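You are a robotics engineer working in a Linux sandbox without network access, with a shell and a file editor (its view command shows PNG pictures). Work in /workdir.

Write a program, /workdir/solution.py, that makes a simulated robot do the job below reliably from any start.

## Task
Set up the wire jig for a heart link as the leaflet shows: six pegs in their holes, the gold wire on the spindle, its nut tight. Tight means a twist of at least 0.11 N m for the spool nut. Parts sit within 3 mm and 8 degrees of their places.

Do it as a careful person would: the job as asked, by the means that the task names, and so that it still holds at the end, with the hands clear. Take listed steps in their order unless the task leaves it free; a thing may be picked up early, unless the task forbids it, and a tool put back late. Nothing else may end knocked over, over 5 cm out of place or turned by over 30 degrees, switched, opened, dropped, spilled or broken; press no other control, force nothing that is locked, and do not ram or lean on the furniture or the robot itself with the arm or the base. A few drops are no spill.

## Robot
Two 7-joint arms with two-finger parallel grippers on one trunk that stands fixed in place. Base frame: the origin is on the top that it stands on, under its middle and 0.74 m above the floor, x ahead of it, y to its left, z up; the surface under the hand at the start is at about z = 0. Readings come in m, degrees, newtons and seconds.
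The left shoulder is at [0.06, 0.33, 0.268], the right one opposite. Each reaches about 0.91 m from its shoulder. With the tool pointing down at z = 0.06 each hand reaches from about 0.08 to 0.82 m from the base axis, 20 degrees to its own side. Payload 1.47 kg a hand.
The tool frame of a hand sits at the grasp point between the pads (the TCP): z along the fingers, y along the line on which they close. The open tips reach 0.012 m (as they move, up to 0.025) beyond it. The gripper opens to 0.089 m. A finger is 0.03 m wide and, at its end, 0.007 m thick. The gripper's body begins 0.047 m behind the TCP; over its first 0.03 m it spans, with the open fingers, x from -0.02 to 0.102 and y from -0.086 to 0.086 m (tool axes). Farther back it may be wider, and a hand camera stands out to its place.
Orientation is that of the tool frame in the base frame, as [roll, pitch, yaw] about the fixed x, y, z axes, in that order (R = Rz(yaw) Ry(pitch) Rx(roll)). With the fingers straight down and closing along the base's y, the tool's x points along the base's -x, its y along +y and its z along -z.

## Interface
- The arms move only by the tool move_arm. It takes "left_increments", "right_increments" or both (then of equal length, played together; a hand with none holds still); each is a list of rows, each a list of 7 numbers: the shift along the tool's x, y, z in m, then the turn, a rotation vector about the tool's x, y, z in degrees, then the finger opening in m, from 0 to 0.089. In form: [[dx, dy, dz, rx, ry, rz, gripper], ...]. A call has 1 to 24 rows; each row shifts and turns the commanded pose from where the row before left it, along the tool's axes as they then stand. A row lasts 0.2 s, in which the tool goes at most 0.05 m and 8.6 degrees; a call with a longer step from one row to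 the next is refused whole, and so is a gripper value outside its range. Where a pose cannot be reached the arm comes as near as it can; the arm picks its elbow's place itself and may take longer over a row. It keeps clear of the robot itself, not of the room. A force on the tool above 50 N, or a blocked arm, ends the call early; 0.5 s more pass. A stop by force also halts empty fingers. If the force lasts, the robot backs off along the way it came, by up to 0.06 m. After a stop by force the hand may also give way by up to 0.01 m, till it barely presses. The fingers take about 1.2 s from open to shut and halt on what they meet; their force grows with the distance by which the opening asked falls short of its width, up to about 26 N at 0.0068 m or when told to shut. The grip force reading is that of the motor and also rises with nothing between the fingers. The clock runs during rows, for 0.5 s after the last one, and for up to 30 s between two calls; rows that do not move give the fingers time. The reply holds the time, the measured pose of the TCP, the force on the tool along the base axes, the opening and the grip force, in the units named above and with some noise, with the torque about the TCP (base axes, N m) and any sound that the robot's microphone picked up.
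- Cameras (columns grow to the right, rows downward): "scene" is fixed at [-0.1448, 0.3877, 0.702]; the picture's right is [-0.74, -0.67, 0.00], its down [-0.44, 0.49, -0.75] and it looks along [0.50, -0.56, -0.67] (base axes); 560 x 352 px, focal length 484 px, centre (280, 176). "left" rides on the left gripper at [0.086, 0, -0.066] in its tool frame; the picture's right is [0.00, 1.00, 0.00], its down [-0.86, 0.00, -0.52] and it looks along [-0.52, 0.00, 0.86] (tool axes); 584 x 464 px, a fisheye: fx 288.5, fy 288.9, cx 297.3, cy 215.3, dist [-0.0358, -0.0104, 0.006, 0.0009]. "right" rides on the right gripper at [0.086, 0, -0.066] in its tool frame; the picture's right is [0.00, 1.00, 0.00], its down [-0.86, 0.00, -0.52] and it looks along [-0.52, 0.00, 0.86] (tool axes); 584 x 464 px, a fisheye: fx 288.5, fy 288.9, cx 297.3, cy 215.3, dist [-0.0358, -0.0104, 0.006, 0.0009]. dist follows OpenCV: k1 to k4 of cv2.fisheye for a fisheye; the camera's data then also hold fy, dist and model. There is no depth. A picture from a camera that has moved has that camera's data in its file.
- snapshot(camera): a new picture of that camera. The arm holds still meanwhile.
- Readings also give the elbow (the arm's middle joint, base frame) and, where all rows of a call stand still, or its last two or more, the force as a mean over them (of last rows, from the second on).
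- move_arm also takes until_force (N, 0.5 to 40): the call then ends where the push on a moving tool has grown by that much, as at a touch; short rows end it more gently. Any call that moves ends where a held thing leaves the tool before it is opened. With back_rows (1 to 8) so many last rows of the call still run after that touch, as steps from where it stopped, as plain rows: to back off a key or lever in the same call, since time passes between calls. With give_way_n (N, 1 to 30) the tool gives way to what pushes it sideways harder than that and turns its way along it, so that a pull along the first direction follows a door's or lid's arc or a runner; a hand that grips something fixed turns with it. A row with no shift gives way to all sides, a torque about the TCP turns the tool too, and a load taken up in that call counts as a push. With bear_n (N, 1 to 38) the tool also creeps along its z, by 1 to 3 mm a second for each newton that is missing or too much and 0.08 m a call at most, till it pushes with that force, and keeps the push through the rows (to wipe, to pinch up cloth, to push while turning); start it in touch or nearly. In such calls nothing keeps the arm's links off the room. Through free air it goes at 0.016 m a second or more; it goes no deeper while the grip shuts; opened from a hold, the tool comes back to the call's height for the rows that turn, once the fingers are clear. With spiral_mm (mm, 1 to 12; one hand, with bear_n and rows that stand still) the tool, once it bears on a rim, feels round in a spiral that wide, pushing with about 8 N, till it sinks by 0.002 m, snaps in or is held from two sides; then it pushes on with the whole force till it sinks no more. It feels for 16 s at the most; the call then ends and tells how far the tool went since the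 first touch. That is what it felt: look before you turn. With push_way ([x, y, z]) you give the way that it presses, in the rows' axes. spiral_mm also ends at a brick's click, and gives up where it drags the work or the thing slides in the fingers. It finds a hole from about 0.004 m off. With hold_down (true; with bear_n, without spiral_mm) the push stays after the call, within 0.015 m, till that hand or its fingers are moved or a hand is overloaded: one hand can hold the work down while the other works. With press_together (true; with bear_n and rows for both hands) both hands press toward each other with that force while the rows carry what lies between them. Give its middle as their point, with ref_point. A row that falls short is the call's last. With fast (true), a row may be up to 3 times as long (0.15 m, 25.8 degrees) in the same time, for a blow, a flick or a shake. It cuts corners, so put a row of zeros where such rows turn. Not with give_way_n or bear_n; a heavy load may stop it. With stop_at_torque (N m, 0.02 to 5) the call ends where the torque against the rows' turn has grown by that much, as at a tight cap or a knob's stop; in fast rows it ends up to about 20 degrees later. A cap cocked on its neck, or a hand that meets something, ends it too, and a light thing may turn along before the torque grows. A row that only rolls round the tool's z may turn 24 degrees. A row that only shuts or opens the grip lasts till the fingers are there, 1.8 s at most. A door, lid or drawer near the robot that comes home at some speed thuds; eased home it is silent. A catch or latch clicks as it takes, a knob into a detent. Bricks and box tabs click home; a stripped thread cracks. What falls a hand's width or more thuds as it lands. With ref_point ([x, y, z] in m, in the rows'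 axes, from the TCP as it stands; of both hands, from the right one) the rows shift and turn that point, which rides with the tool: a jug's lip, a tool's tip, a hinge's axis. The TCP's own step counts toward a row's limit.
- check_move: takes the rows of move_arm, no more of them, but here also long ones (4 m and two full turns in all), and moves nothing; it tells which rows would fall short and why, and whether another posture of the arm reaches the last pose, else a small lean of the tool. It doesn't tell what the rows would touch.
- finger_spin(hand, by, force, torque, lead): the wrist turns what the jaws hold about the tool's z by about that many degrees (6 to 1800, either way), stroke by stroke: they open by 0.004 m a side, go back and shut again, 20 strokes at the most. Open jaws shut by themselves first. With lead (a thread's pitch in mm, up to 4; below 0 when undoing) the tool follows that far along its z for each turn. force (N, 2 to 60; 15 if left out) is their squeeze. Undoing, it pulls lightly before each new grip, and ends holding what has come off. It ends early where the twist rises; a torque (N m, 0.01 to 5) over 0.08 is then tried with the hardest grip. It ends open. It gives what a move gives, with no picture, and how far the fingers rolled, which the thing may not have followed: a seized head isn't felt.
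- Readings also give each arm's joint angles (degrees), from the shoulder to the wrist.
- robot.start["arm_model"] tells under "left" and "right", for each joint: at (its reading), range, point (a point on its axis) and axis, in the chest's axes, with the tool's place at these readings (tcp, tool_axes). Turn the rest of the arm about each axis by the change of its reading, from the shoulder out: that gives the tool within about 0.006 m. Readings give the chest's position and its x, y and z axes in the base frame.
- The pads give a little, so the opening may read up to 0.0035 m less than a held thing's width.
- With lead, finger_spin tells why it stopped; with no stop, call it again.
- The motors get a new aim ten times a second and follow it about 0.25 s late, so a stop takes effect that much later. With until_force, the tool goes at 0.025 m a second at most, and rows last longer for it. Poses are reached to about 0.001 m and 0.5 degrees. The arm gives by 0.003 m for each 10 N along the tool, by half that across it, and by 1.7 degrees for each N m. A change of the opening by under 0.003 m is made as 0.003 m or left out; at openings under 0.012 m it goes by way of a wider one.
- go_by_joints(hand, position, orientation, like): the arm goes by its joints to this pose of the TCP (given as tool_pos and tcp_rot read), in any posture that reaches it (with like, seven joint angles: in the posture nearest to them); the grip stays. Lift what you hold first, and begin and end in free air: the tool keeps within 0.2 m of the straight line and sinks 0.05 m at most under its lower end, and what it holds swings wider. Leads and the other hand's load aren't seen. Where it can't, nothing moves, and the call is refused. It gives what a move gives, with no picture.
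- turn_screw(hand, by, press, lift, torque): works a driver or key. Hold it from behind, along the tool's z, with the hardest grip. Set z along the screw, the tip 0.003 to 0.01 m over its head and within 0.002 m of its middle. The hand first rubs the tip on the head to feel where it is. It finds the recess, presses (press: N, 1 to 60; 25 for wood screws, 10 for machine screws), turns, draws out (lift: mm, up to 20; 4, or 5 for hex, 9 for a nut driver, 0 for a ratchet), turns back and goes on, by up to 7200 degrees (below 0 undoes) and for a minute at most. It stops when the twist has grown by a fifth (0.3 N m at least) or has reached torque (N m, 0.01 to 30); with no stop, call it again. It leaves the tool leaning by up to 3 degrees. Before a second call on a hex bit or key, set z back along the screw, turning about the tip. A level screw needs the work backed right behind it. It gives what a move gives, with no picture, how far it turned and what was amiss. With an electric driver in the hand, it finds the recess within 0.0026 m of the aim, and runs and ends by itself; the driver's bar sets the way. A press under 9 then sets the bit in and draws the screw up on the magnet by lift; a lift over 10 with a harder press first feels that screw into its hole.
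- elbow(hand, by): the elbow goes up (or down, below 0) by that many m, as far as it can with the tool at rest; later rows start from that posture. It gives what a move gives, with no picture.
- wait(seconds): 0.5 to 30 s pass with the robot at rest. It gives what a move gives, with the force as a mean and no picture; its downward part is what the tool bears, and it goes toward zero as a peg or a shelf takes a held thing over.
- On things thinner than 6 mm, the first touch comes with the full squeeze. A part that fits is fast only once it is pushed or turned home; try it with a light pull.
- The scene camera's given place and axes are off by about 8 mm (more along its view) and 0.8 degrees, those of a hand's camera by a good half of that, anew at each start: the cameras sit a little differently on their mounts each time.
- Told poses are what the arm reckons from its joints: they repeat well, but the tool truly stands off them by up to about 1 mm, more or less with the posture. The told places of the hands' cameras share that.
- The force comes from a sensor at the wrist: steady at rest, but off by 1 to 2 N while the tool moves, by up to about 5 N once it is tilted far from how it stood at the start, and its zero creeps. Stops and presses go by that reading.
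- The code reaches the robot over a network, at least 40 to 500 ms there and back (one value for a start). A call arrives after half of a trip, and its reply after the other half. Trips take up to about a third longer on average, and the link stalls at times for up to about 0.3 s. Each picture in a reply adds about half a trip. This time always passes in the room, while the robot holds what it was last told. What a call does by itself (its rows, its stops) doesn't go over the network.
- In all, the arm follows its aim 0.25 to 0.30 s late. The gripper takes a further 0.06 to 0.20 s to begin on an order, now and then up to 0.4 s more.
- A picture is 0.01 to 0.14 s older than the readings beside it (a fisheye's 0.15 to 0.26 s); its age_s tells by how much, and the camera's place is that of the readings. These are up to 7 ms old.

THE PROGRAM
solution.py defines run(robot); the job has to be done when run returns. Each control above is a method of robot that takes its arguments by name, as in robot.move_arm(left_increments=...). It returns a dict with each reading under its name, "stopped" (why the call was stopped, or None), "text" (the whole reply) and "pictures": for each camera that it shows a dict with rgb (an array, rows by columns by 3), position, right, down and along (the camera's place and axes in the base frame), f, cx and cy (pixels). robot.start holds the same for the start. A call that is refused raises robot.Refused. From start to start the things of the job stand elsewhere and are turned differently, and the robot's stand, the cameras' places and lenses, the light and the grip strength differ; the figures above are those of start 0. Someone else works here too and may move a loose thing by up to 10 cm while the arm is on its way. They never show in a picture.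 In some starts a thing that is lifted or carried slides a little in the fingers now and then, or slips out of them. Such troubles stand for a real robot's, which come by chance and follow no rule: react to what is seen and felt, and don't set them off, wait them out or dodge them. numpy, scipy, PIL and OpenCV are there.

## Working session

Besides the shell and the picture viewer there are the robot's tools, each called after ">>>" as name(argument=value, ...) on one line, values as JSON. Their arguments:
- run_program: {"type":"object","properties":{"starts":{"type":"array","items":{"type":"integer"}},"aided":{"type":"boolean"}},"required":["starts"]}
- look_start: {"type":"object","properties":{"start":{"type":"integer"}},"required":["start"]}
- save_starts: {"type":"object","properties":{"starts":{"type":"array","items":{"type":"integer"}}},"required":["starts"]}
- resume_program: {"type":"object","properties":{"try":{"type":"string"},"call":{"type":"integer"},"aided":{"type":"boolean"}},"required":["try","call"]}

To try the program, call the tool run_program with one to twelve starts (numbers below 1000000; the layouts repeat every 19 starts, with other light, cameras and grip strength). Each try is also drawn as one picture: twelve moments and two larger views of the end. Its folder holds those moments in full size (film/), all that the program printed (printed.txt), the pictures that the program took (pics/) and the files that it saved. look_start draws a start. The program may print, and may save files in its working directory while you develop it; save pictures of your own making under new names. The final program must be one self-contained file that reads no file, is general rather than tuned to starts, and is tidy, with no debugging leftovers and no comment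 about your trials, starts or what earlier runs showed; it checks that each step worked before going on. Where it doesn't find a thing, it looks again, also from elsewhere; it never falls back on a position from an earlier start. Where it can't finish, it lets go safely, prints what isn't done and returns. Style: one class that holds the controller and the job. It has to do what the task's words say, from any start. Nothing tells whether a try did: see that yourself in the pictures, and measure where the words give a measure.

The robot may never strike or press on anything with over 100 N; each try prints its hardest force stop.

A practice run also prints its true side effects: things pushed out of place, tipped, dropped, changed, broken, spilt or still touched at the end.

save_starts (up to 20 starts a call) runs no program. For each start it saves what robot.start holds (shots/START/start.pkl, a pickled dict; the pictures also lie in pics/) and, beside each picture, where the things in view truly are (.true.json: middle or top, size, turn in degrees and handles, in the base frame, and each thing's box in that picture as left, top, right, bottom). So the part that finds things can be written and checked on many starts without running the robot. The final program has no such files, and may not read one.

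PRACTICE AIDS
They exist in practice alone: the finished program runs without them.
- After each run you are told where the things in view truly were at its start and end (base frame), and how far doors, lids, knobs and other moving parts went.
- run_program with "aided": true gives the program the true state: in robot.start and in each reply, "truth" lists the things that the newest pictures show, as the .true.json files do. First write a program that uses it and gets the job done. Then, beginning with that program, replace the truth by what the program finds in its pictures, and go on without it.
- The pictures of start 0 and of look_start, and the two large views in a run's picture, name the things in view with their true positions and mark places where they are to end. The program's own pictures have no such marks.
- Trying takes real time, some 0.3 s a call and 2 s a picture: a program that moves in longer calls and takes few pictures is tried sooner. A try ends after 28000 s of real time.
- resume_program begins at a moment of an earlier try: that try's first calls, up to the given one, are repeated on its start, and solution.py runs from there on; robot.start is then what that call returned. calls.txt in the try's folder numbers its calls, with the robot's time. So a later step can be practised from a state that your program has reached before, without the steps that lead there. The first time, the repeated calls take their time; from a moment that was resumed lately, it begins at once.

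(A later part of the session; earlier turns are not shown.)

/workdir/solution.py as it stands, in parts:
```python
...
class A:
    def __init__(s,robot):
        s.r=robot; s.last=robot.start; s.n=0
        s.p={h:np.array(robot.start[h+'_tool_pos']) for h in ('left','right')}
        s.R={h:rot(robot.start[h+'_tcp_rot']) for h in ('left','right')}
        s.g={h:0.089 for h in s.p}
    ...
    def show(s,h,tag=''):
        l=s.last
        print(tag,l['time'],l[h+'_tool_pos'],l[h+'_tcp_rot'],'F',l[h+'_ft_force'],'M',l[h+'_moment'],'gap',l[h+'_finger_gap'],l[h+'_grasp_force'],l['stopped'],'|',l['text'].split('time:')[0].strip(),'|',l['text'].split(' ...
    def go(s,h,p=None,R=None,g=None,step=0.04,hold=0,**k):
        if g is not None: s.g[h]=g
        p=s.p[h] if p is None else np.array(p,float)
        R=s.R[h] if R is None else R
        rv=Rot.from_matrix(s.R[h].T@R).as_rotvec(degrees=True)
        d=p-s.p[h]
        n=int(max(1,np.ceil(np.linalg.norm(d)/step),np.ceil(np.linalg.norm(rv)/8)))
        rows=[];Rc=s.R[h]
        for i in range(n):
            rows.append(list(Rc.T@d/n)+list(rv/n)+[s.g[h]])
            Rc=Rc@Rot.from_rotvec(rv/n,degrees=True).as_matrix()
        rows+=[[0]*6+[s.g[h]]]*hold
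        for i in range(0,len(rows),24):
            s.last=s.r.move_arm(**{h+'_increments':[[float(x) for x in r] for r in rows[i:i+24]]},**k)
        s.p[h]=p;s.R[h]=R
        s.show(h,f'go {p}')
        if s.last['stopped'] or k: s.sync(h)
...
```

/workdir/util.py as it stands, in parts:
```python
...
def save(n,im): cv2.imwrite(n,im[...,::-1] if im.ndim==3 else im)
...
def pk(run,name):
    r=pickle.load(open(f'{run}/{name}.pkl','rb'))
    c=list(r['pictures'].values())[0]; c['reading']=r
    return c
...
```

```bash
cd /workdir; cat > base1.py <<'E'
import numpy as np, pickle, cv2
from scipy.spatial.transform import Rotation as Rot
from scipy.optimize import least_squares
np.set_printoptions(precision=4,suppress=True,linewidth=200)
Z=np.array([0,0,1.])
def rot(rpy): return Rot.from_euler('xyz',rpy,degrees=True).as_matrix()
def down(yaw=0,pitch=0):
    return Rot.from_euler('z',yaw,degrees=True).as_matrix()@Rot.from_euler('y',pitch,degrees=True).as_matrix()@np.diag([-1.,1,-1])
def project(v,P):
    d=(np.asarray(P,float)-v['c'])@v['A']; x,y,z=d[...,0],d[...,1],d[...,2]
    r=np.hypot(x,y)+1e-12;t=np.arctan2(r,z);k=v['dist']
    td=t*(1+k[0]*t**2+k[1]*t**4+k[2]*t**6+k[3]*t**8)
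    return np.stack([v['cx']+v['f']*td*x/r,v['cy']+v['fy']*td*y/r],-1)
IJ=np.array([(i,j) for i in range(-3,4) for j in range(-3,4)])
def gridpts(g,ij=IJ):
    ij=np.asarray(ij,float);c,s=np.cos(g[3]),np.sin(g[3])
    return np.stack([g[0]+.014*(c*ij[...,0]-s*ij[...,1]),g[1]+.014*(s*ij[...,0]+c*ij[...,1]),0*ij[...,0]+g[2]],-1)
def mounted(v,m): return dict(v,c=v['p']+v['R']@m[:3],A=v['R']@Rot.from_rotvec(m[3:6]).as_matrix())
def holes(c,P):
    a=np.arange(-24,25)*0.00025
    off=np.stack(np.meshgrid(a,a,indexing='ij'),-1).reshape(-1,2); r=np.hypot(*off.T)
    off3=np.c_[off,0*r]
    P=P.copy(); red=c['rgb'][...,0].astype(np.float32)
    for it in range(4):
        m=project(c,P[:,None]+off3).astype(np.float32)
        v=cv2.remap(red,m[...,0],m[...,1],cv2.INTER_LINEAR)
        rg=v[:,(r>.004)&(r<.006)]
        ring=np.median(rg,1)[:,None]+1
        w=np.clip((0.9-v/ring)/0.4,0,1)*(r<(0.006 if it<2 else 0.004))
        P[:,:2]+=w@off/(w.sum(1)[:,None]+1e-6)
    d=2*np.sqrt(w.sum(1)*0.25**2/np.pi)
    return project(c,P),(abs(d-5.3)<0.6)&(rg.std(1)<.15*ring[:,0])
def rims(c,base,axis,cyls,n=16):
    d=c['c']-base; h=d@axis; u=d-h*axis; D=np.linalg.norm(u); u/=D; v=np.cross(axis,u)
    P=[];T=[]
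    for r,h0,h1,kind in cyls:
        a=np.arccos(min(r/D,1))
        for hh,full in ((h1,True),(h0,False)):
            if kind=='pin' and full: continue
            if kind=='ring' and not full: continue
            ph=np.linspace(-np.pi,np.pi,2*n,endpoint=False) if full else np.linspace(-a,a,n)*0.9
            P.append(base+hh*axis+r*(np.cos(ph)[:,None]*u+np.sin(ph)[:,None]*v)); T.append(-np.sin(ph)[:,None]*u+np.cos(ph)[:,None]*v)
        if kind=='ring': continue
        for s in (-1,1):
            t=np.linspace(h0,h1,n//2+2)[1:-1]
            P.append(base+t[:,None]*axis+r*(np.cos(a)*u+s*np.sin(a)*v)); T.append(np.tile(axis,(len(t),1)))
    return np.vstack(P),np.vstack(T)
def edges(c,P,T,reach):
    uv=project(c,P);t=project(c,P+T*1e-4)-uv;t/=np.linalg.norm(t,axis=1)[:,None]+1e-12;n=np.c_[-t[:,1],t[:,0]]
    s=np.arange(-reach-1,reach+1.01,.5)
    im=cv2.GaussianBlur(c['rgb'].astype(np.float32),(0,0),.6)
    pr=0
    for k in (-1,0,1):
        m=(uv[:,None]+k*t[:,None]+s[None,:,None]*n[:,None]).astype(np.float32)
        pr=pr+cv2.remap(im,m[...,0],m[...,1],cv2.INTER_CUBIC)/3
    g=np.linalg.norm(pr[:,2:]-pr[:,:-2],axis=2);s=s[1:-1]
    k=np.clip(np.argmax(g*np.exp(-(s/reach)**2/2),1),1,len(s)-2);i=np.arange(len(k))
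    a,b,cc=g[i,k-1],g[i,k],g[i,k+1]
    o=s[k]+.5*np.clip((a-cc)/(2*np.minimum(a-2*b+cc,-1e-6)),-1,1)
    return uv+o[:,None]*n,n,b
def fit(cs,model,x,reaches=(8,5,3,2,2)):
    for reach in reaches:
        obs=[edges(c,*rims(c,*model(x)),reach) for c in cs]
        def f(x): return np.concatenate([((project(c,rims(c,*model(x))[0])-e)*n).sum(1)*np.minimum(b/10,1) for c,(e,n,b) in zip(cs,obs)])
        r=least_squares(f,x,loss='cauchy',f_scale=reach/5,x_scale=1e-3);x=r.x
    return x,np.median(abs(r.fun))
def tip(g): return .012-.042+np.sqrt(.055**2-(g/2-.009)**2)
class A:
    def __init__(s,robot):
        s.r=robot; s.last=robot.start; s.n=0; s.m={}
        s.g={h:s.last[h+'_finger_gap'] if s.last[h+'_grasp_force']<3 else 0. for h in ('left','right')}
        for h in s.g: s.m[h]=np.r_[.086,0,-.066,Rot.from_matrix(np.array([[0,1,0],[-.856,0,-.517],[-.517,0,.856]]).T).as_rotvec()]
        s.truth=robot.start.get('truth')
    def pose(s,h): return np.array(s.last[h+'_tool_pos']),rot(s.last[h+'_tcp_rot'])
    def show(s,h,tag=''):
        l=s.last
        print(tag,l['time'],l[h+'_tool_pos'],l[h+'_tcp_rot'],'F',l[h+'_ft_force'],'M',l[h+'_moment'],'gap',l[h+'_finger_gap'],l[h+'_grasp_force'],l['stopped'] or '',l['text'].split('time:')[0].strip(),[ (k,v) for k,v in l.items() if not k.startswith(('left','right','chest')) and k not in ('stopped','text','time','truth','pictures')] or '')
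    def go(s,h,p=None,R=None,g=None,step=0.04,hold=0,tag='',**k):
        p0,R0=s.pose(h)
        if g is not None: s.g[h]=g
        p=p0 if p is None else np.array(p,float)
        R=R0 if R is None else R
        rv=Rot.from_matrix(R0.T@R).as_rotvec(degrees=True)
        d=p-p0
        n=int(max(1,np.ceil(np.linalg.norm(d)/step),np.ceil(np.linalg.norm(rv)/8)))
        rows=[];Rc=R0
        for i in range(n):
            rows.append(list(Rc.T@d/n)+list(rv/n)+[s.g[h]])
            Rc=Rc@Rot.from_rotvec(rv/n,degrees=True).as_matrix()
        rows+=[[0]*6+[s.g[h]]]*hold
        for i in range(0,len(rows),24):
            s.last=s.r.move_arm(**{h+'_increments':[[float(x) for x in r] for r in rows[i:i+24]]},**k)
            if s.last['stopped']: break
        s.show(h,f'{tag} go err {(s.pose(h)[0]-p)*1e3}')
    def snap(s,h,name):
        r=s.r.snapshot(camera=h); p,R=s.pose(h); s.truth=r.get('truth')
        v=dict(r['pictures'][h],p=p,R=R,gap=s.last[h+'_finger_gap'],truth=s.truth); v=mounted(v,s.m[h])
        s.n+=1; pickle.dump(v,open(f'v{s.n:03d}_{name}.pkl','wb'))
        return v
    def calib(s,h,g):
        sg=1 if h=='left' else -1; cs=[]
        for yaw,pitch in [(0,25),(0,0),(90,0),(180,0),(180,20)]:
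            s.go(h,[g[0],g[1],.13],down(sg*yaw,pitch),hold=1); cs.append(s.snap(h,'cal'))
        x=np.r_[s.m[h],g]
        for it in range(4):
            obs=[holes(mounted(c,x),gridpts(x[6:])) for c in cs]
            def f(x): return np.concatenate([(project(mounted(c,x),gridpts(x[6:]))-uv)[ok].ravel() for c,(uv,ok) in zip(cs,obs)]+[(x[8:9]-.037)*1e3])
            r=least_squares(f,x,loss='soft_l1',f_scale=0.3,x_scale=[1e-3]*3+[1e-2]*3+[1e-3]*3+[1e-2]);x=r.x
        print('calib',h,x,np.median(abs(r.fun)),[o[1].sum() for o in obs])
        s.m[h]=x[:6]; s.go(h,None,down(sg*90)); return x[6:]
    def grid(s,v,g):
        for it in range(2):
            uv,ok=holes(v,gridpts(g))
            r=least_squares(lambda g:(project(v,gridpts(g))-uv)[ok].ravel(),g,loss='cauchy',f_scale=.3,x_scale=1e-3);g=r.x
        print('   grid',g*1e3,ok.sum(),np.median(abs(r.fun)))
        return g
E
cat base1.py - > solution.py <<'E'
PEG={'large peg':(.011,.016,.012),'slim peg':(.004,.028,.014),'medium peg':(.006,.022,.014)}
def run(robot):
    a=A(robot); T=robot.start['truth']
    def where(n): return [np.array(t['centre']) for t in T if t['name']==n]
    a.go('right',[0.3,-0.42,0.25],down())
    g=np.r_[where('wire jig')[0][:2]+[0,.032],.037,0]
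    g=a.calib('left',g); h='left'
    for name,ijs,yaw in (('large peg',[(1,1),(1,-1)],90),('slim peg',[(-1,1),(-1,-1)],0),('medium peg',[(3,0),(-3,0)],0)):
        r,H,depth=PEG[name]; cy=[(r,.0004,H-.0004,'')]
        for c,ij in zip(where(name),ijs):
            print('=====',name,c)
            b=np.r_[c[:2],.021 if name[0]=='s' else .019]; R=down(yaw)
            zg=b[2]+H-depth+tip(2*r)
            a.go(h,np.r_[b[:2],.14],R,g=2*r+.016)
            a.go(h,np.r_[b[:2],zg+.03],R,hold=1)
            v=a.snap(h,'look'); x,e=fit([v],lambda x:(np.r_[x,b[2]],Z,cy),b[:2]); print('  fit',x*1e3,e); b[:2]=x
            a.go(h,np.r_[b[:2],zg],R,step=.01,hold=1)
            v=a.snap(h,'around'); x,e=fit([v],lambda x:(np.r_[x,b[2]],Z,cy),b[:2],(3,2,2)); print('  fit',x*1e3,e); b[:2]=x
            a.go(h,np.r_[b[:2],zg],R)
            a.go(h,g=0.,tag='close')
            p,Rm=a.pose(h); bt=Rm.T@(b-p); print('  in tool',bt*1e3)
            a.go(h,p+[0,0,.03],R,step=.01)
            a.go(h,np.r_[p[:2],.14],R)
            t=gridpts(g,ij)
            a.go(h,np.r_[t[:2],.14],R)
            for k in range(3):
                a.go(h,t+[0,0,.014]-R@bt,R,step=.02,hold=1)
                if k==2: break
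                v=a.snap(h,'hover'); gg=a.grid(v,g); t=gridpts(gg,ij)
                x,e=fit([v],lambda x:(v['p']+v['R']@x[:3],v['R']@[np.sin(x[3]*20),0,-np.cos(x[3]*20)],cy),np.r_[bt,0],(4,3,2,2)); print('  hand4',x[:3]*1e3,np.degrees(x[3]*20),e)
                x,e=fit([v],lambda x:(v['p']+v['R']@np.r_[x,bt[2]],-v['R'][:,2],cy),bt[:2],(4,3,2,2)); print('  hand2',x*1e3,e); bt[:2]=x
            p,Rm=a.pose(h); print('  off',(p+Rm@bt-t)*1e3)
            a.go(h,p-[0,0,.017],step=.0008,until_force=4,tag='insert')
            p,Rm=a.pose(h); print('  off',(p+Rm@bt-t)*1e3)
            a.go(h,hold=8,bear_n=15,tag='press')
            p,Rm=a.pose(h); print('  off',(p+Rm@bt-t)*1e3)
            a.snap(h,'in')
            a.go(h,g=2*r+.006,tag='open')
            a.go(h,np.r_[p[:2],.14],R,step=.02)
            a.snap(h,'after'); print([t for t in a.truth if t['name']==name])
    a.go('left',[0.3,0.42,0.25],down())
E
```

```text
(no output)
```

>>> run_program(starts=[13], aided=true)

```text
start 13: the program ran to its end; ended at 190 s after 139 calls; force stops 0; side effects: none; picture: runs/005_start13/film.png
truly, at the start (base frame, m): large peg middle [0.304, 0.1, 0.022], turned -42.0 degrees; large peg middle [0.364, 0.187, 0.022], turned -118.0 degrees; slim peg middle [0.32, 0.215, 0.03], turned -90.0 degrees; slim peg middle [0.24, 0.27, 0.03], turned -90.0 degrees; medium peg middle [0.416, 0.229, 0.025], turned 142.0 degrees; medium peg middle [0.296, 0.299, 0.025], turned -14.0 degrees; jig spool middle [0.234, -0.202, 0.029], turned 59.0 degrees; spool nut middle [0.24, -0.319, 0.017], turned -167.0 degrees; leaflet middle [0.57, -0.03, 0.133], turned -90.0 degrees; wire jig middle [0.285, -0.03, 0.049], turned -90.0 degrees; work board middle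 [0.3, -0.03, 0.011], turned -90.0 degrees
truly, at the end (base frame, m): large peg middle [0.386, 0.138, 0.022], turned -80.0 degrees; large peg middle [0.299, -0.012, 0.04], turned -117.0 degrees; slim peg middle [0.271, 0.016, 0.046], turned -91.0 degrees; slim peg middle [0.271, -0.012, 0.046], turned -90.0 degrees; medium peg middle [0.327, 0.002, 0.043], turned 117.0 degrees; medium peg middle [0.244, 0.002, 0.043], turned -14.0 degrees; jig spool middle [0.234, -0.202, 0.029], turned 59.0 degrees; spool nut middle [0.24, -0.319, 0.017], turned -167.0 degrees; wire jig middle [0.285, -0.03, 0.049], turned -90.0 degrees
3  0.1] 167.9 [0.2949, 0.2991, 0.1401] [-179.9, 0.1, -180.0] F [-0.5, 0.0, 0.1] M [0.0, -0.08, -0.01] gap 0.0121 28.1   
 go err [ 1.5455  0.5048 -0.5   ] 170.9 [0.244, 0.0027, 0.1395] [-179.9, 0.1, -179.9] F [-0.3, 0.0, 0.2] M [0.0, -0.05, -0.01] gap 0.0121 27.8   
 go err [-0.3819 -0.2163  0.1532] 173.1 [0.2417, 0.0017, 0.0838] [180.0, 0.1, -180.0] F [-0.1, 0.0, -0.5] M [-0.01, -0.03, 0.0] gap 0.0121 27.8   
   grid [285.0341   1.6183  36.758   -6.6691] 13 0.04227400437605411
  hand4 [-2.3666 -0.083  34.7745] 0.024962043412608905 0.33471492704009503
  hand2 [-0.4748 -0.1116] 0.4843448163994068
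 go err [-0.8602 -0.2101  0.2415] 174.5 [0.2417, 0.0018, 0.0838] [-179.9, 0.1, -179.9] F [0.1, 0.0, 0.0] M [0.01, 0.0, -0.01] gap 0.0121 27.8   
   grid [285.0069   1.7481  36.721   -3.7308] 13 0.05696731774628461
  hand4 [-2.4629 -0.0723 34.8969] -0.022962341710888946 0.34590030494422985
  hand2 [-0.421  -0.0802] 0.5593839043025525
 go err [ 0.1138 -0.285   0.3785] 175.9 [0.2427, 0.0017, 0.0839] [180.0, 0.1, -179.9] F [0.0, -0.1, 0.0] M [0.01, 0.01, -0.01] gap 0.0121 28.1   
  off [ 0.1712 -0.2841 14.3793]
insert go err [-0.1  0.3  3.1] 180.6 [0.2426, 0.002, 0.07] [-179.9, 0.1, -179.9] F [-0.5, -0.2, 0.3] M [0.03, -0.02, -0.01] gap 0.0121 27.9 stopped in row 21 (left hand): the force on the tool changed by as much as was asked; the commanded pose now lies on the row's line, as far along as the tool got  [('stopped in row 21 (left hand)', "the force on the tool changed by as much as was asked; the commanded pose now lies on the row's line, as far along as the tool got")]
  off [ 0.0713 -0.0414  0.4795]
press go err [ 0.3 -0.7 -0.5] 183.0 [0.2429, 0.0013, 0.0695] [180.0, -0.1, -180.0] F [-3.5, 4.4, 14.9] M [0.17, 0.03, -0.01] gap 0.0121 28.2   
  off [ 0.2566 -0.685  -0.0222]
open go err [-0.1  0.1  0. ] 184.9 [0.2428, 0.0014, 0.0695] [180.0, 0.0, -179.9] F [-0.1, -0.2, 0.0] M [0.02, -0.01, -0.01] gap 0.0175 0.1   
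 go err [ 0.3  0.6 -7.1] 186.3 [0.2432, 0.0019, 0.1329] [180.0, 0.0, -179.9] F [-0.4, 0.0, 0.1] M [0.0, -0.06, -0.01] gap 0.0179 0.2   
[{'name': 'medium peg', 'centre': [0.327, 0.002, 0.043], 'size': [0.012, 0.012, 0.032], 'yaw': 117.0, 'tilt': 0, 'foot_top_z': [0.027, 0.059]}, {'name': 'medium peg', 'centre': [0.244, 0.002, 0.043], 'size': [0.012, 0.012, 0.032], 'yaw': -14.0, 'tilt': 0, 'foot_top_z': [0.027, 0.059]}]
 go err [ 2.3 -0.2  1.4] 189.5 [0.3023, 0.4198, 0.2514] [-179.9, -0.1, -179.9] F [-0.1, -0.2, 0.1] M [0.03, -0.03, 0.0] gap 0.0175 0.0
```

```bash
cd /workdir; sed 's/; the commanded pose.*//; s/M \[[^]]*\]//' runs/005_start13/printed.txt | cut -c1-220 | head -62
```

```text
 go err [0.4 0.3 0.3] 3.6 [0.3004, -0.4197, 0.2503] [-179.9, 0.0, -179.9] F [0.1, 0.0, 0.0]  gap 0.0889 0.1   
 go err [ 0.  -1.  -0.2] 6.3 [0.285, 0.001, 0.1298] [-179.9, -25.1, 179.7] F [-0.2, 0.0, 0.3]  gap 0.0889 0.0   
 go err [-0.1  0.3  0.2] 8.1 [0.2849, 0.0023, 0.1302] [-180.0, -0.1, -179.8] F [-0.4, 0.0, -0.4]  gap 0.0889 0.0   
 go err [ 0.2  0.4 -0.3] 11.5 [0.2852, 0.0024, 0.1297] [-179.8, 0.0, -90.0] F [-0.1, 0.2, -0.3]  gap 0.0889 0.0   
 go err [ 0.2  0.5 -0.2] 14.9 [0.2852, 0.0025, 0.1298] [-179.8, 0.0, 0.0] F [0.2, 0.1, -0.1]  gap 0.0889 0.2   
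 go err [ 0.  -0.5  0.8] 16.5 [0.285, 0.0015, 0.1308] [179.9, -20.1, 0.2] F [0.1, 0.1, -0.2]  gap 0.0889 0.0   
calib left [ 0.0876  0.0022 -0.0677 -0.4171 -0.4172  1.541   0.2845  0.002   0.0368 -0.0048] 0.1335742784861509 [np.int64(46), np.int64(47), np.int64(46), np.int64(49), np.int64(49)]
 go err [-0.1 -0.2 -0.3] 20.7 [0.2849, 0.0013, 0.1305] [-179.9, -0.1, -90.1] F [0.1, -0.1, -0.3]  gap 0.0889 0.1   
===== large peg [0.304 0.1   0.022]
 go err [-0.2  0.5 -0.3] 22.1 [0.3038, 0.1005, 0.1397] [-179.9, -0.1, -90.0] F [-0.3, 0.2, 0.0]  gap 0.0374 0.0   
 go err [0.1    0.     0.6364] 23.3 [0.3041, 0.1, 0.0786] [179.9, 0.1, -90.0] F [-0.2, -0.1, 0.3]  gap 0.0374 0.0   
  fit [309.4435 103.3382] 0.16048028609626952
 go err [ 0.3565 -0.2382 -0.4636] 25.2 [0.3098, 0.1031, 0.0475] [179.9, 0.1, -90.0] F [-0.1, -0.1, 0.1]  gap 0.0374 0.1   
  fit [309.1468 102.7893] 0.1367502669706696
 go err [-0.9468 -0.4893  0.2364] 26.2 [0.3082, 0.1023, 0.0482] [179.9, 0.1, -90.0] F [-0.1, 0.0, -0.1]  gap 0.0374 0.0   
close go err [ 0.   0.  -0.1] 27.7 [0.3082, 0.1023, 0.0481] [179.9, 0.1, -90.0] F [-0.3, -0.2, -0.2]  gap 0.0 22.2   
  in tool [-0.4385 -0.9976 29.0991]
 go err [ 0.  -0.1  0.2] 29.1 [0.3082, 0.1022, 0.0783] [-179.9, -0.1, -90.0] F [-0.2, 0.2, -0.4]  gap 0.0 22.8   
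 go err [ 0.1  0.8 -1.1] 30.2 [0.3083, 0.1031, 0.1389] [-179.9, 0.0, -90.0] F [-0.1, 0.2, 0.1]  gap 0.0 23.0   
 go err [0.3791 0.7731 0.7   ] 32.2 [0.2989, 0.0167, 0.1407] [180.0, 0.0, -90.0] F [-0.1, 0.0, 0.0]  gap 0.0 22.3   
 go err [-0.2232 -0.9884  0.1547] 34.6 [0.2973, 0.0145, 0.0801] [-179.9, 0.0, -90.0] F [-0.3, -0.2, 0.1]  gap 0.0 23.0   
   grid [284.5855   2.2142  36.8782  -4.2428] 42 0.03761702267138389
  hand4 [ 3.3947 -2.3223 24.1859] 7.951794060557442 0.3319952613064467
  hand2 [ 0.0771 -3.6139] 0.5745895575363688
 go err [ 0.0691 -0.2318 -0.1773] 36.0 [0.2951, 0.016, 0.0798] [-179.9, 0.0, -90.0] F [-0.1, -0.2, 0.1]  gap 0.0 22.9   
   grid [284.6242   2.2211  36.801   -4.0912] 41 0.0635643086179698
  hand4 [-0.383  -3.7301 30.3394] -6.0300697556872604 0.27190465281033416
  hand2 [-2.0575 -3.7408] 0.27386469218799026
 go err [-0.6405 -0.0062 -0.0001] 37.4 [0.2943, 0.0141, 0.0799] [179.6, 0.0, -90.0] F [-0.3, 0.0, 0.0]  gap 0.0 22.6   
  off [-0.8438 -0.0062 13.9744]
insert go err [ 0.1 -0.1 -0.5] 42.5 [0.2944, 0.014, 0.0624] [179.5, 0.0, -90.0] F [-0.1, 0.2, -0.1]  gap 0.0 22.8   
  off [-0.7946 -0.1062 -3.5317]
press go err [ 0.6 -0.5 -1.1] 44.9 [0.295, 0.0135, 0.0613] [179.5, 0.0, -90.0] F [-4.4, 6.2, 15.5]  gap 0.0 21.6   
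  off [-0.1946 -0.6062 -4.6317]
open go err [-0.1  0.2  0.5] 46.9 [0.2949, 0.0137, 0.0618] [179.6, 0.0, -90.0] F [-1.4, -0.4, 2.1]  gap 0.0281 0.1   
 go err [-0.3  0.5 -6.7] 48.4 [0.2947, 0.014, 0.1333] [-179.9, -0.1, -89.9] F [-0.3, 0.3, -0.1]  gap 0.0281 0.0   
[{'name': 'large peg', 'centre': [0.386, 0.138, 0.022], 'size': [0.022, 0.022, 0.026], 'yaw': -80.0, 'tilt': 180, 'foot_top_z': [0.009, 0.035]}, {'name': 'large peg', 'centre': [0.364, 0.187, 0.022], 'size': [0.022, 0.02
===== large peg [0.364 0.187 0.022]
 go err [-0.1  0.4  0.6] 50.2 [0.3639, 0.1874, 0.1406] [-180.0, -0.3, -90.0] F [-0.3, 0.3, -0.3]  gap 0.0378 0.0   
 go err [0.1    0.     0.3364] 51.4 [0.3641, 0.187, 0.0783] [179.9, 0.6, -89.9] F [0.0, -0.1, 0.0]  gap 0.0378 0.1   
  fit [363.8131 186.8487] 0.126961096433595
 go err [ 0.0869 -0.0487 -0.5636] 53.3 [0.3639, 0.1868, 0.0474] [180.0, 0.0, -89.9] F [0.0, 0.0, 0.0]  gap 0.0378 0.1   
  fit [363.636  186.7153] 0.22258266695486006
 go err [ 0.164  -0.1153 -0.4636] 54.3 [0.3638, 0.1866, 0.0475] [-180.0, 0.0, -90.4] F [-0.3, 0.0, -0.1]  gap 0.0378 0.1   
close go err [ 0.  -1.   0.9] 55.8 [0.3638, 0.1856, 0.0484] [-180.0, 0.0, -90.4] F [-0.1, -0.1, 0.2]  gap 0.0215 27.7   
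  in tool [-1.1141  0.1718 29.4   ]
 go err [-0.3  1.6 -0.6] 57.0 [0.3635, 0.1872, 0.0778] [-179.9, -0.1, -90.0] F [0.2, 0.2, 0.0]  gap 0.0215 27.4   
 go err [ 0.3 -0.2  0.3] 58.0 [0.3641, 0.1854, 0.1403] [-179.9, -0.1, -90.0] F [0.2, -0.4, 0.1]  gap 0.0215 28.1   
 go err [ 0.1132  0.1728 -0.6   ] 60.7 [0.2985, -0.0119, 0.1394] [-179.9, 0.0, -90.0] F [-0.1, 0.0, -0.2]  gap 0.0215 27.7   
 go err [-0.8586  0.8869  0.3538] 62.3 [0.2977, -0.0123, 0.0806] [-179.9, 0.0, -90.0] F [-0.5, 0.4, 0.1]  gap 0.0215 28.0   
   grid [284.527    2.3785  36.7736  -4.9667] 23 0.04688620002296773
  hand4 [-1.3896 -0.0712 33.6203] -4.659402364076954 0.3213067192193823
  hand2 [1.5739 0.734 ] 0.6455045858050634
 go err [ 0.5088 -0.783   0.6264] 64.5 [0.2997, -0.0109, 0.0808] [179.6, 0.0, -90.0] F [-0.1, -0.2, -0.2]  gap 0.0215 27.7   
   grid [285.0108   2.2073  37.0672  -4.462 ] 25 0.0634183138508746
  hand4 [ 1.2079  0.9493 30.9691] -4.7980043916612924 0.4162649138610373
  hand2 [1.6216 0.7203] 0.5970020773229406
 go err [-0.2684 -0.8665 -0.7672] 65.8 [0.2994, -0.0111, 0.0797] [-179.9, -0.1, -90.0] F [-0.1, -0.2, -0.1]  gap 0.0215 28.0   
  off [-0.2171 -0.9178 13.2344]
insert go err [ 0.1  0.  16.9] 67.4 [0.2995, -0.0111, 0.0796] [-179.9, 0.0, -90.0] F [-0.3, 0.0, 0.3]  gap 0.0215 28.4 stopped in row 5 (left hand): the force on the tool changed by as much as was asked
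  off [-0.1171 -0.8665 13.1316]
press go err [ -0.4  -1.8 -10.3] 69.8 [0.2991, -0.0129, 0.0693] [-179.9, -0.2, -90.1] F [-4.9, 2.3, 15.1]  gap 0.0215 27.8   
```

View /workdir/runs/005_start13/film.png

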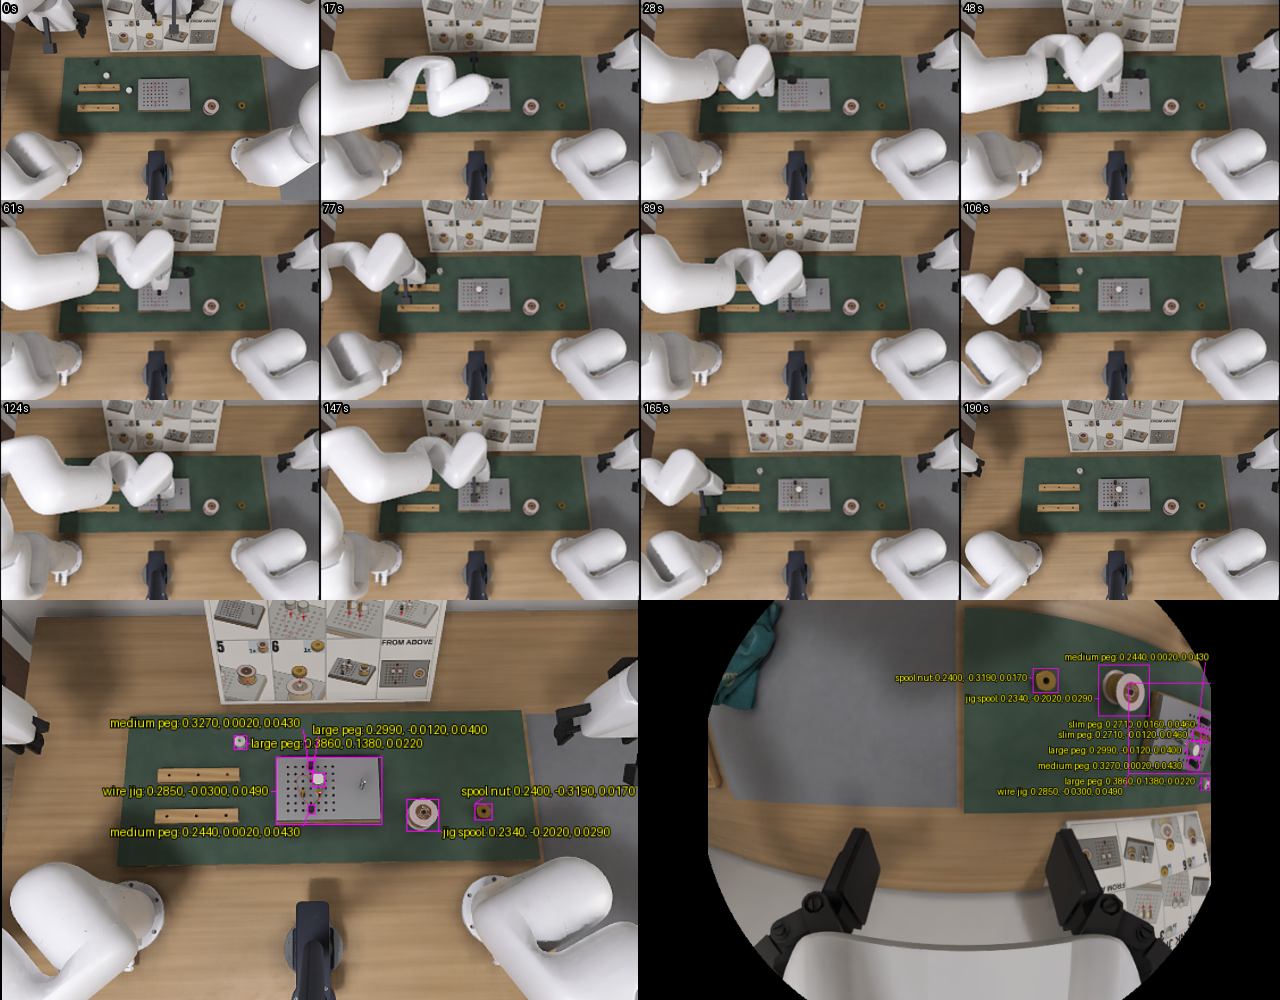

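```bash
cd /workdir; cat > vu.py <<'E'
from base1 import *
from util import save,grid
import glob
def V(run,n):
    f=glob.glob(f'runs/{run}*/v{n:03d}_*.pkl')[0]; v=pickle.load(open(f,'rb')); v['file']=f; return v
def cropv(v,P,half=60,z=4,gain=1.0,pts=None):
    u,w=project(v,P)
    M=np.array([[-1/z,0,u+half],[0,-1/z,w+half]])
    im=cv2.warpAffine(v['rgb'],M,(2*half*z,2*half*z),flags=cv2.INTER_CUBIC|cv2.WARP_INVERSE_MAP)
    im=cv2.convertScaleAbs(im,alpha=gain)
    if pts is not None:
        for q in project(v,pts): cv2.circle(im,(int(round((u+half-q[0])*z)),int(round((w+half-q[1])*z))),1,(255,0,0),-1)
    return im
E
ls runs/005_start13 | tr '\n' ' '; python3 - <<'E'
from vu import *
for n in range(1,12):
    v=V('005',n); print(v['file'][-16:],[(t['centre'],t['tilt']) for t in v['truth'] if t['name']=='large peg'])
save('a.png',grid([V('005',n)['rgb'][::-1,::-1] for n in (5,6,7)],3))
ims=[]
for n in (13,14,15,16,20,22,32,34):
    v=V('005',n); ims.append(cropv(v,v['p']+v['R']@[0,0,.025],55,4,1.3))
save('b.png',grid(ims,4))
E
```

```text
calls.txt film film.png pics printed.txt solution.py v001_cal.pkl v002_cal.pkl v003_cal.pkl v004_cal.pkl v005_cal.pkl v006_look.pkl v007_around.pkl v008_hover.pkl v009_hover.pkl v010_in.pkl v011_after.pkl v012_look.pkl v013_around.pkl v014_hover.pkl v015_hover.pkl v016_in.pkl v017_after.pkl v018_look.pkl v019_around.pkl v020_hover.pkl v021_hover.pkl v022_in.pkl v023_after.pkl v024_look.pkl v025_around.pkl v026_hover.pkl v027_hover.pkl v028_in.pkl v029_after.pkl v030_look.pkl v031_around.pkl v032_hover.pkl v033_hover.pkl v034_in.pkl v035_after.pkl v036_look.pkl v037_around.pkl v038_hover.pkl v039_hover.pkl v040_in.pkl v041_after.pkl t13/v001_cal.pkl [([0.304, 0.1, 0.022], 0), ([0.364, 0.187, 0.022], 0)]
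t13/v002_cal.pkl [([0.304, 0.1, 0.022], 0), ([0.364, 0.187, 0.022], 0)]
t13/v003_cal.pkl [([0.304, 0.1, 0.022], 0), ([0.364, 0.187, 0.022], 0)]
t13/v004_cal.pkl [([0.304, 0.1, 0.022], 0), ([0.364, 0.187, 0.022], 0)]
t13/v005_cal.pkl [([0.304, 0.1, 0.022], 0), ([0.364, 0.187, 0.022], 0)]
13/v006_look.pkl [([0.363, 0.126, 0.022], 178), ([0.364, 0.187, 0.022], 0)]
/v007_around.pkl [([0.386, 0.138, 0.022], 180), ([0.364, 0.187, 0.022], 0)]
3/v008_hover.pkl [([0.386, 0.138, 0.022], 180), ([0.364, 0.187, 0.022], 0)]
3/v009_hover.pkl [([0.386, 0.138, 0.022], 180), ([0.364, 0.187, 0.022], 0)]
rt13/v010_in.pkl [([0.386, 0.138, 0.022], 180), ([0.364, 0.187, 0.022], 0)]
3/v011_after.pkl [([0.386, 0.138, 0.022], 180), ([0.364, 0.187, 0.022], 0)]
```

View /workdir/a.png

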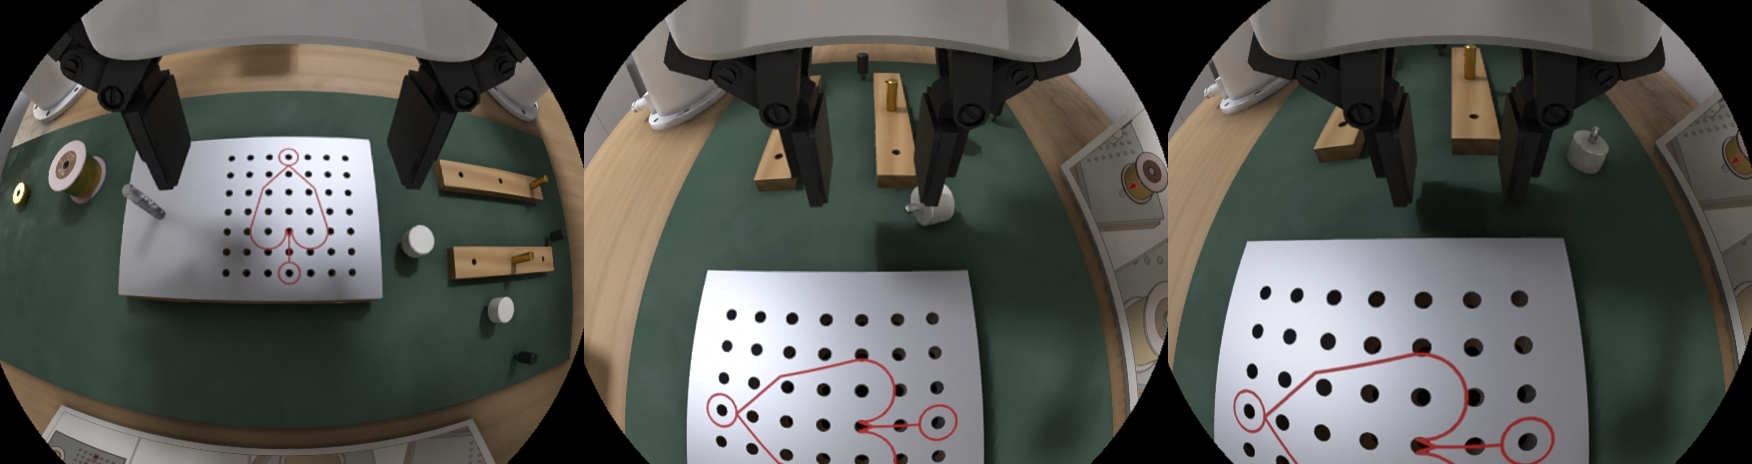

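View /workdir/b.png

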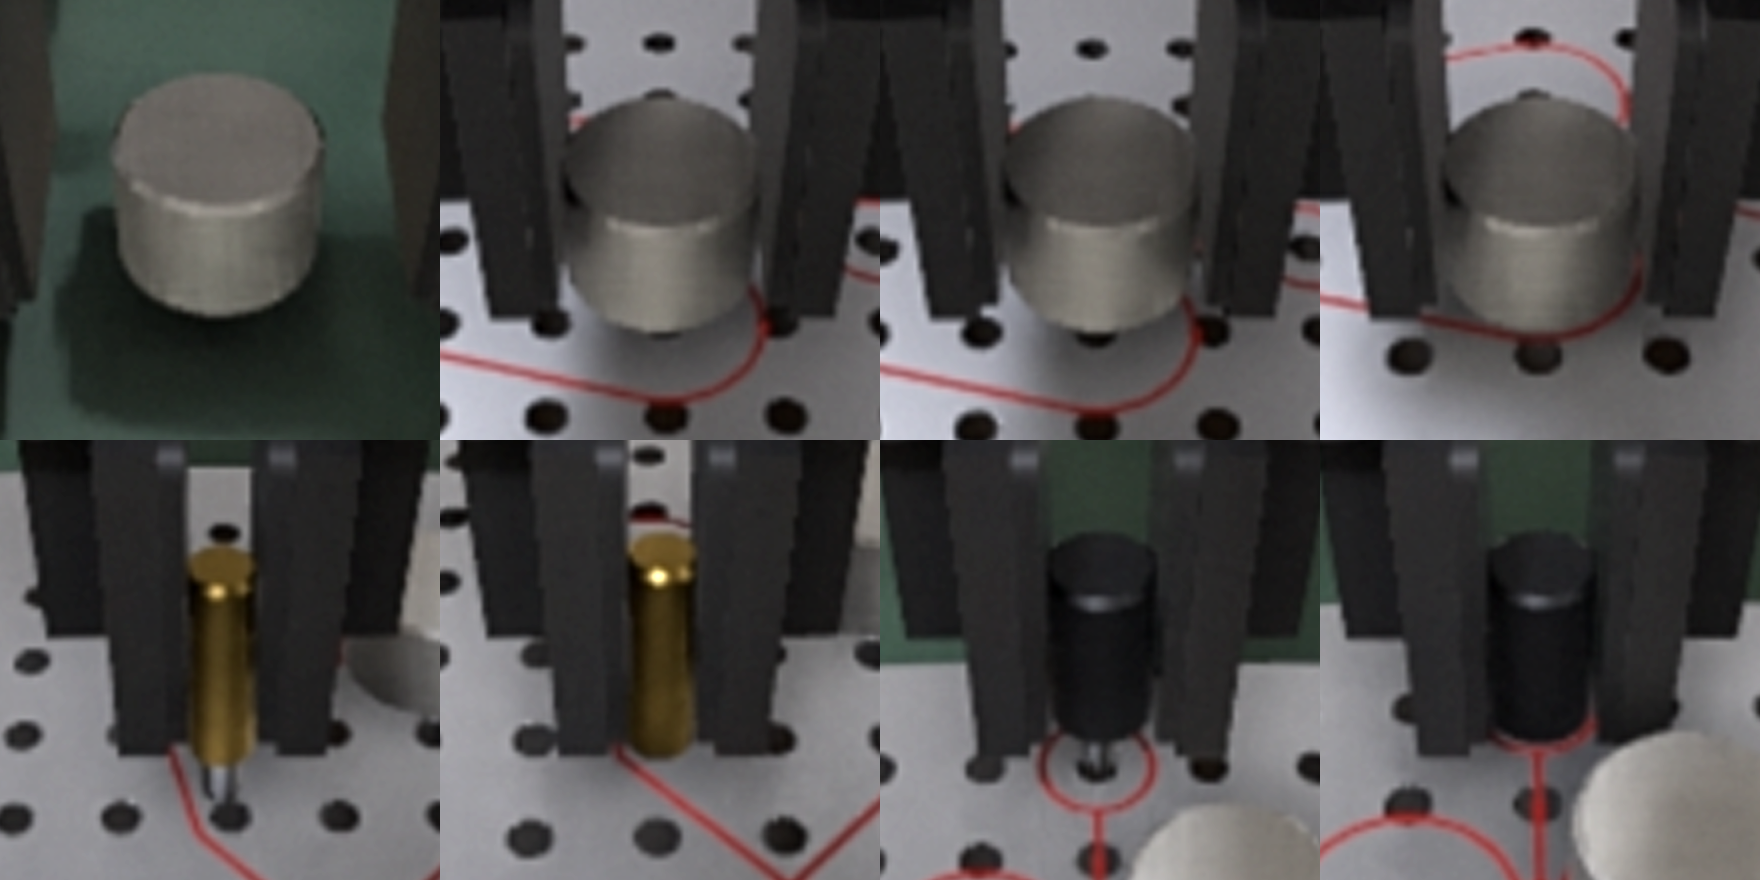

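```bash
cd /workdir; sed 's/; the commanded pose.*//; s/M \[[^]]*\]//; s/(left hand).*//' runs/005_start13/printed.txt | tail -n +63 | grep -v "^\[{" | grep -E "=====|fit|tool|hand|off|insert|press|grid|close" | cut -c1-170
```

```text
  off [-0.5201 -2.768   2.8374]
===== slim peg [0.32  0.215 0.03 ]
  fit [319.3717 214.77  ] 0.31100156827525866
  fit [319.7061 215.0517] 0.32341587777548486
close go err [ 0.   0.  -0.1] 81.7 [0.3205, 0.2155, 0.0594] [179.9, 0.4, -179.8] F [0.1, -0.1, 0.0]  gap 0.0082 28.3   
  in tool [ 1.0635 -0.5126 38.3927]
   grid [284.8043   1.8151  36.7611  -5.8923] 29 0.05991926508400525
  hand4 [-1.3935 -0.1071 41.0872] -1.243927027760858 0.4976108090347783
  hand2 [ 0.7278 -0.1779] 0.6513357426431781
   grid [285.0262   1.9986  36.8363  -4.8973] 28 0.04678141079253351
  hand4 [-1.3522 -0.1133 41.085 ] -1.344218599122133 0.3444742781990535
  hand2 [ 0.777  -0.1627] 0.5477010385492584
  off [ 0.0913 -0.0915 14.1718]
insert go err [-0.4 -0.1  3. ] 95.1 [0.2715, 0.0163, 0.0754] [-179.6, 0.1, 179.5] F [-0.3, 0.0, 0.9]  gap 0.0082 28.1 stopped in row 21 
  off [-0.3087 -0.1915  0.1718]
press go err [ 0.8 -0.6 -2.2] 97.5 [0.2723, 0.0157, 0.0732] [-179.7, 0.1, 179.5] F [-2.3, 5.0, 14.7]  gap 0.0082 27.6   
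  off [ 0.4919 -0.7245 -2.0289]
===== slim peg [0.24 0.27 0.03]
  fit [239.793  269.7351] 0.41467549246291713
  fit [239.7234 269.9487] 0.3750341929024156
close go err [0. 0. 0.] 108.5 [0.24, 0.2701, 0.0606] [179.9, 0.2, 179.9] F [-0.3, 0.0, 0.0]  gap 0.0082 27.9   
  in tool [ 0.4146 -0.2209 39.5985]
   grid [284.9053   1.67    37.0485  -4.4661] 29 0.06744822889972113
  hand4 [-0.9852 -0.1431 41.1767] -0.25094135486898755 0.4039621962746355
  hand2 [ 0.4751 -0.1898] 0.4983170933636659
   grid [284.819    2.0643  36.7419  -4.8777] 30 0.05567465136964245
  hand4 [-0.8501 -0.19   41.0125] -0.18048847759294726 0.5223773327293724
  hand2 [ 0.4994 -0.2332] 0.6247658950027777
  off [ 0.3262  0.2649 14.5576]
insert go err [-0.2 -0.3  2.5] 123.6 [0.2711, -0.0116, 0.0764] [-179.9, 0.4, -180.0] F [-0.4, -0.2, 0.3]  gap 0.0082 27.8 stopped in row 20 
  off [ 0.1262 -0.0351  0.0576]
press go err [ 1.5 -0.8 -2.1] 126.1 [0.2726, -0.0124, 0.0743] [-179.8, 0.5, -179.9] F [-2.3, 4.4, 14.2]  gap 0.0082 28.1   
  off [ 1.6959 -0.9045 -2.0422]
===== medium peg [0.416 0.229 0.025]
  fit [415.9395 228.4622] 0.30478461228922266
  fit [416.0878 228.7943] 0.34153455595007404
close go err [ 0.   0.  -0.1] 137.1 [0.4159, 0.229, 0.0519] [-180.0, 0.0, 179.9] F [-0.3, 0.2, 0.2]  gap 0.0121 28.1   
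  in tool [-0.1882 -0.2054 32.9   ]
   grid [284.5227   1.7023  36.7178  -5.1749] 38 0.05955782878808691
  hand4 [-1.0817 -0.1433 33.8055] 0.553541276310765 0.25657564749412787
  hand2 [-0.0595 -0.1868] 0.38564898569273
   grid [284.8787   1.9849  36.9588  -4.814 ] 38 0.06323158614226543
  hand4 [-1.2773 -0.1068 33.966 ] 0.6724431610181274 0.26574248252036736
  hand2 [-0.0451 -0.0543] 0.5355164846090505
  off [-0.6039  0.9046 13.9425]
insert go err [ 0.3 -0.7  2.8] 151.9 [0.3263, 0.0021, 0.0696] [-179.9, 0.4, 179.8] F [-0.3, -0.3, 0.4]  gap 0.0121 28.0 stopped in row 20 
  off [-0.3039  0.2046 -0.2575]
press go err [ 0.5 -0.5 -0.2] 154.3 [0.3268, 0.0016, 0.0694] [-179.8, 0.4, 179.8] F [-2.9, 3.8, 14.4]  gap 0.0121 27.7   
  off [ 0.1959 -0.3528 -0.4573]
===== medium peg [0.296 0.299 0.025]
  fit [295.9813 298.6751] 0.3604728434409221
  fit [295.3714 299.1375] 0.3614827193563296
close go err [0. 0. 0.] 165.4 [0.295, 0.2988, 0.0518] [179.9, 0.0, -179.8] F [0.0, -0.3, 0.1]  gap 0.0121 27.7   
  in tool [-0.3726  0.2789 32.8005]
   grid [285.0341   1.6183  36.758   -6.6691] 13 0.04227400437605411
  hand4 [-2.3666 -0.083  34.7745] 0.024962043412608905 0.33471492704009503
  hand2 [-0.4748 -0.1116] 0.4843448163994068
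   grid [285.0069   1.7481  36.721   -3.7308] 13 0.05696731774628461
  hand4 [-2.4629 -0.0723 34.8969] -0.022962341710888946 0.34590030494422985
  hand2 [-0.421  -0.0802] 0.5593839043025525
  off [ 0.1712 -0.2841 14.3793]
insert go err [-0.1  0.3  3.1] 180.6 [0.2426, 0.002, 0.07] [-179.9, 0.1, -179.9] F [-0.5, -0.2, 0.3]  gap 0.0121 27.9 stopped in row 21 
  off [ 0.0713 -0.0414  0.4795]
press go err [ 0.3 -0.7 -0.5] 183.0 [0.2429, 0.0013, 0.0695] [180.0, -0.1, -180.0] F [-3.5, 4.4, 14.9]  gap 0.0121 28.2   
  off [ 0.2566 -0.685  -0.0222]
```

```bash
cd /workdir; tail -2 runs/005_start13/calls.txt; cat base1.py - > solution.py <<'E'
def run(robot):
    a=A(robot); h='right'
    g=a.calib(h,np.r_[.285,.002,.037,0])
    for name,b,r,H,depth in (('spool',np.r_[.234,-.202,.009],.026,.039,.02),('nut',np.r_[.24,-.319,.009],.014,.015,.011)):
        R=down(-90); cy=[(r,.0004,H-.0002,'ring'),(.0045,0,H,'ring')]
        zg=b[2]+H-depth+tip(2*r)
        a.go(h,np.r_[b[:2],.16],R,g=2*r+.016)
        a.go(h,np.r_[b[:2],zg+.035],R,hold=1)
        v=a.snap(h,'look'); x,e=fit([v],lambda x:(np.r_[x,b[2]],Z,cy),b[:2]); print('  fit',x*1e3,e); b[:2]=x
        a.go(h,np.r_[b[:2],zg],R,step=.01,hold=1)
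        v2=a.snap(h,'around'); x,e=fit([v2],lambda x:(np.r_[x,b[2]],Z,cy),b[:2],(3,2,2)); print('  fit',x*1e3,e); b[:2]=x
        x,e=fit([v,v2],lambda x:(x[:3],Z,[(x[3],0,H,'ring'),(x[4],0,H,'ring')]),np.r_[b,r,.0045],(3,2,2)); print('  free',x*1e3,e)
        a.go(h,np.r_[b[:2],zg],R)
        a.go(h,g=0.,tag='close')
        p,Rm=a.pose(h); bt=Rm.T@(b-p); print('  in tool',bt*1e3)
        a.go(h,p+[0,0,.03],R,step=.01)
        a.go(h,np.r_[p[:2],.17],R)
        t=gridpts(g,[0,-94/14])+[0,0,.052]
        a.go(h,np.r_[t[:2],.17],R)
        for k in range(3):
            a.go(h,t+[0,0,.005]-R@bt,R,step=.02,hold=1)
            if k==2: break
            v=a.snap(h,'hover')
            x,e=fit([v],lambda x:(v['p']+v['R']@x[:3],v['R']@[np.sin(x[3]*20),0,-np.cos(x[3]*20)],cy),np.r_[bt,0],(4,3,2,2)); print('  hand4',x[:3]*1e3,np.degrees(x[3]*20),e)
            x,e=fit([v],lambda x:(v['p']+v['R']@np.r_[x,bt[2]],-v['R'][:,2],cy),bt[:2],(4,3,2,2)); print('  hand2',x*1e3,e); bt[:2]=x
        p,Rm=a.pose(h); print('  off',(p+Rm@bt-t)*1e3)
        a.go(h,p-[0,0,.015],step=.0008,until_force=4,tag='insert')
        p,Rm=a.pose(h); print('  off',(p+Rm@bt-t)*1e3)
        if name=='spool':
            if not a.last['stopped']:
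                a.go(h,p-[0,0,.046],step=.002,until_force=4,tag='insert')
                p,Rm=a.pose(h); print('  off',(p+Rm@bt-t)*1e3)
            a.snap(h,'in')
            a.go(h,g=2*r+.012,tag='open')
        else:
            a.snap(h,'on')
            for k in range(4):
                a.last=robot.finger_spin(hand=h,by=900,force=15,torque=.16,lead=1.25); a.show(h,'spin')
                a.snap(h,'spun'); print([t for t in a.truth if 'nut' in t['name']])
        a.go(h,np.r_[p[:2],.17],R,step=.02)
        a.snap(h,'after'); print([t for t in a.truth if 'spool' in t['name']])
    def chk(h,p,R):
        p0,R0=a.pose(h)
        rows=[list(R0.T@(np.array(p)-p0))+list(Rot.from_matrix(R0.T@R).as_rotvec(degrees=True))+[.04]]
        r=robot.check_move(**{h+'_increments':[[float(x) for x in rows[0]]]})
        print(p,{k:v for k,v in r.items() if k not in('truth',)})
    for yaw in (-90,-135,-180,-225):
        a.go(h,[.25,-.33,.17],down(yaw))
        print(yaw); chk(h,[.152,-.336,.035],down(yaw)); chk(h,[.19,-.32,.035],down(yaw))
E
```

```text
138 186.4 s snapshot
139 189.5 s move_arm
```

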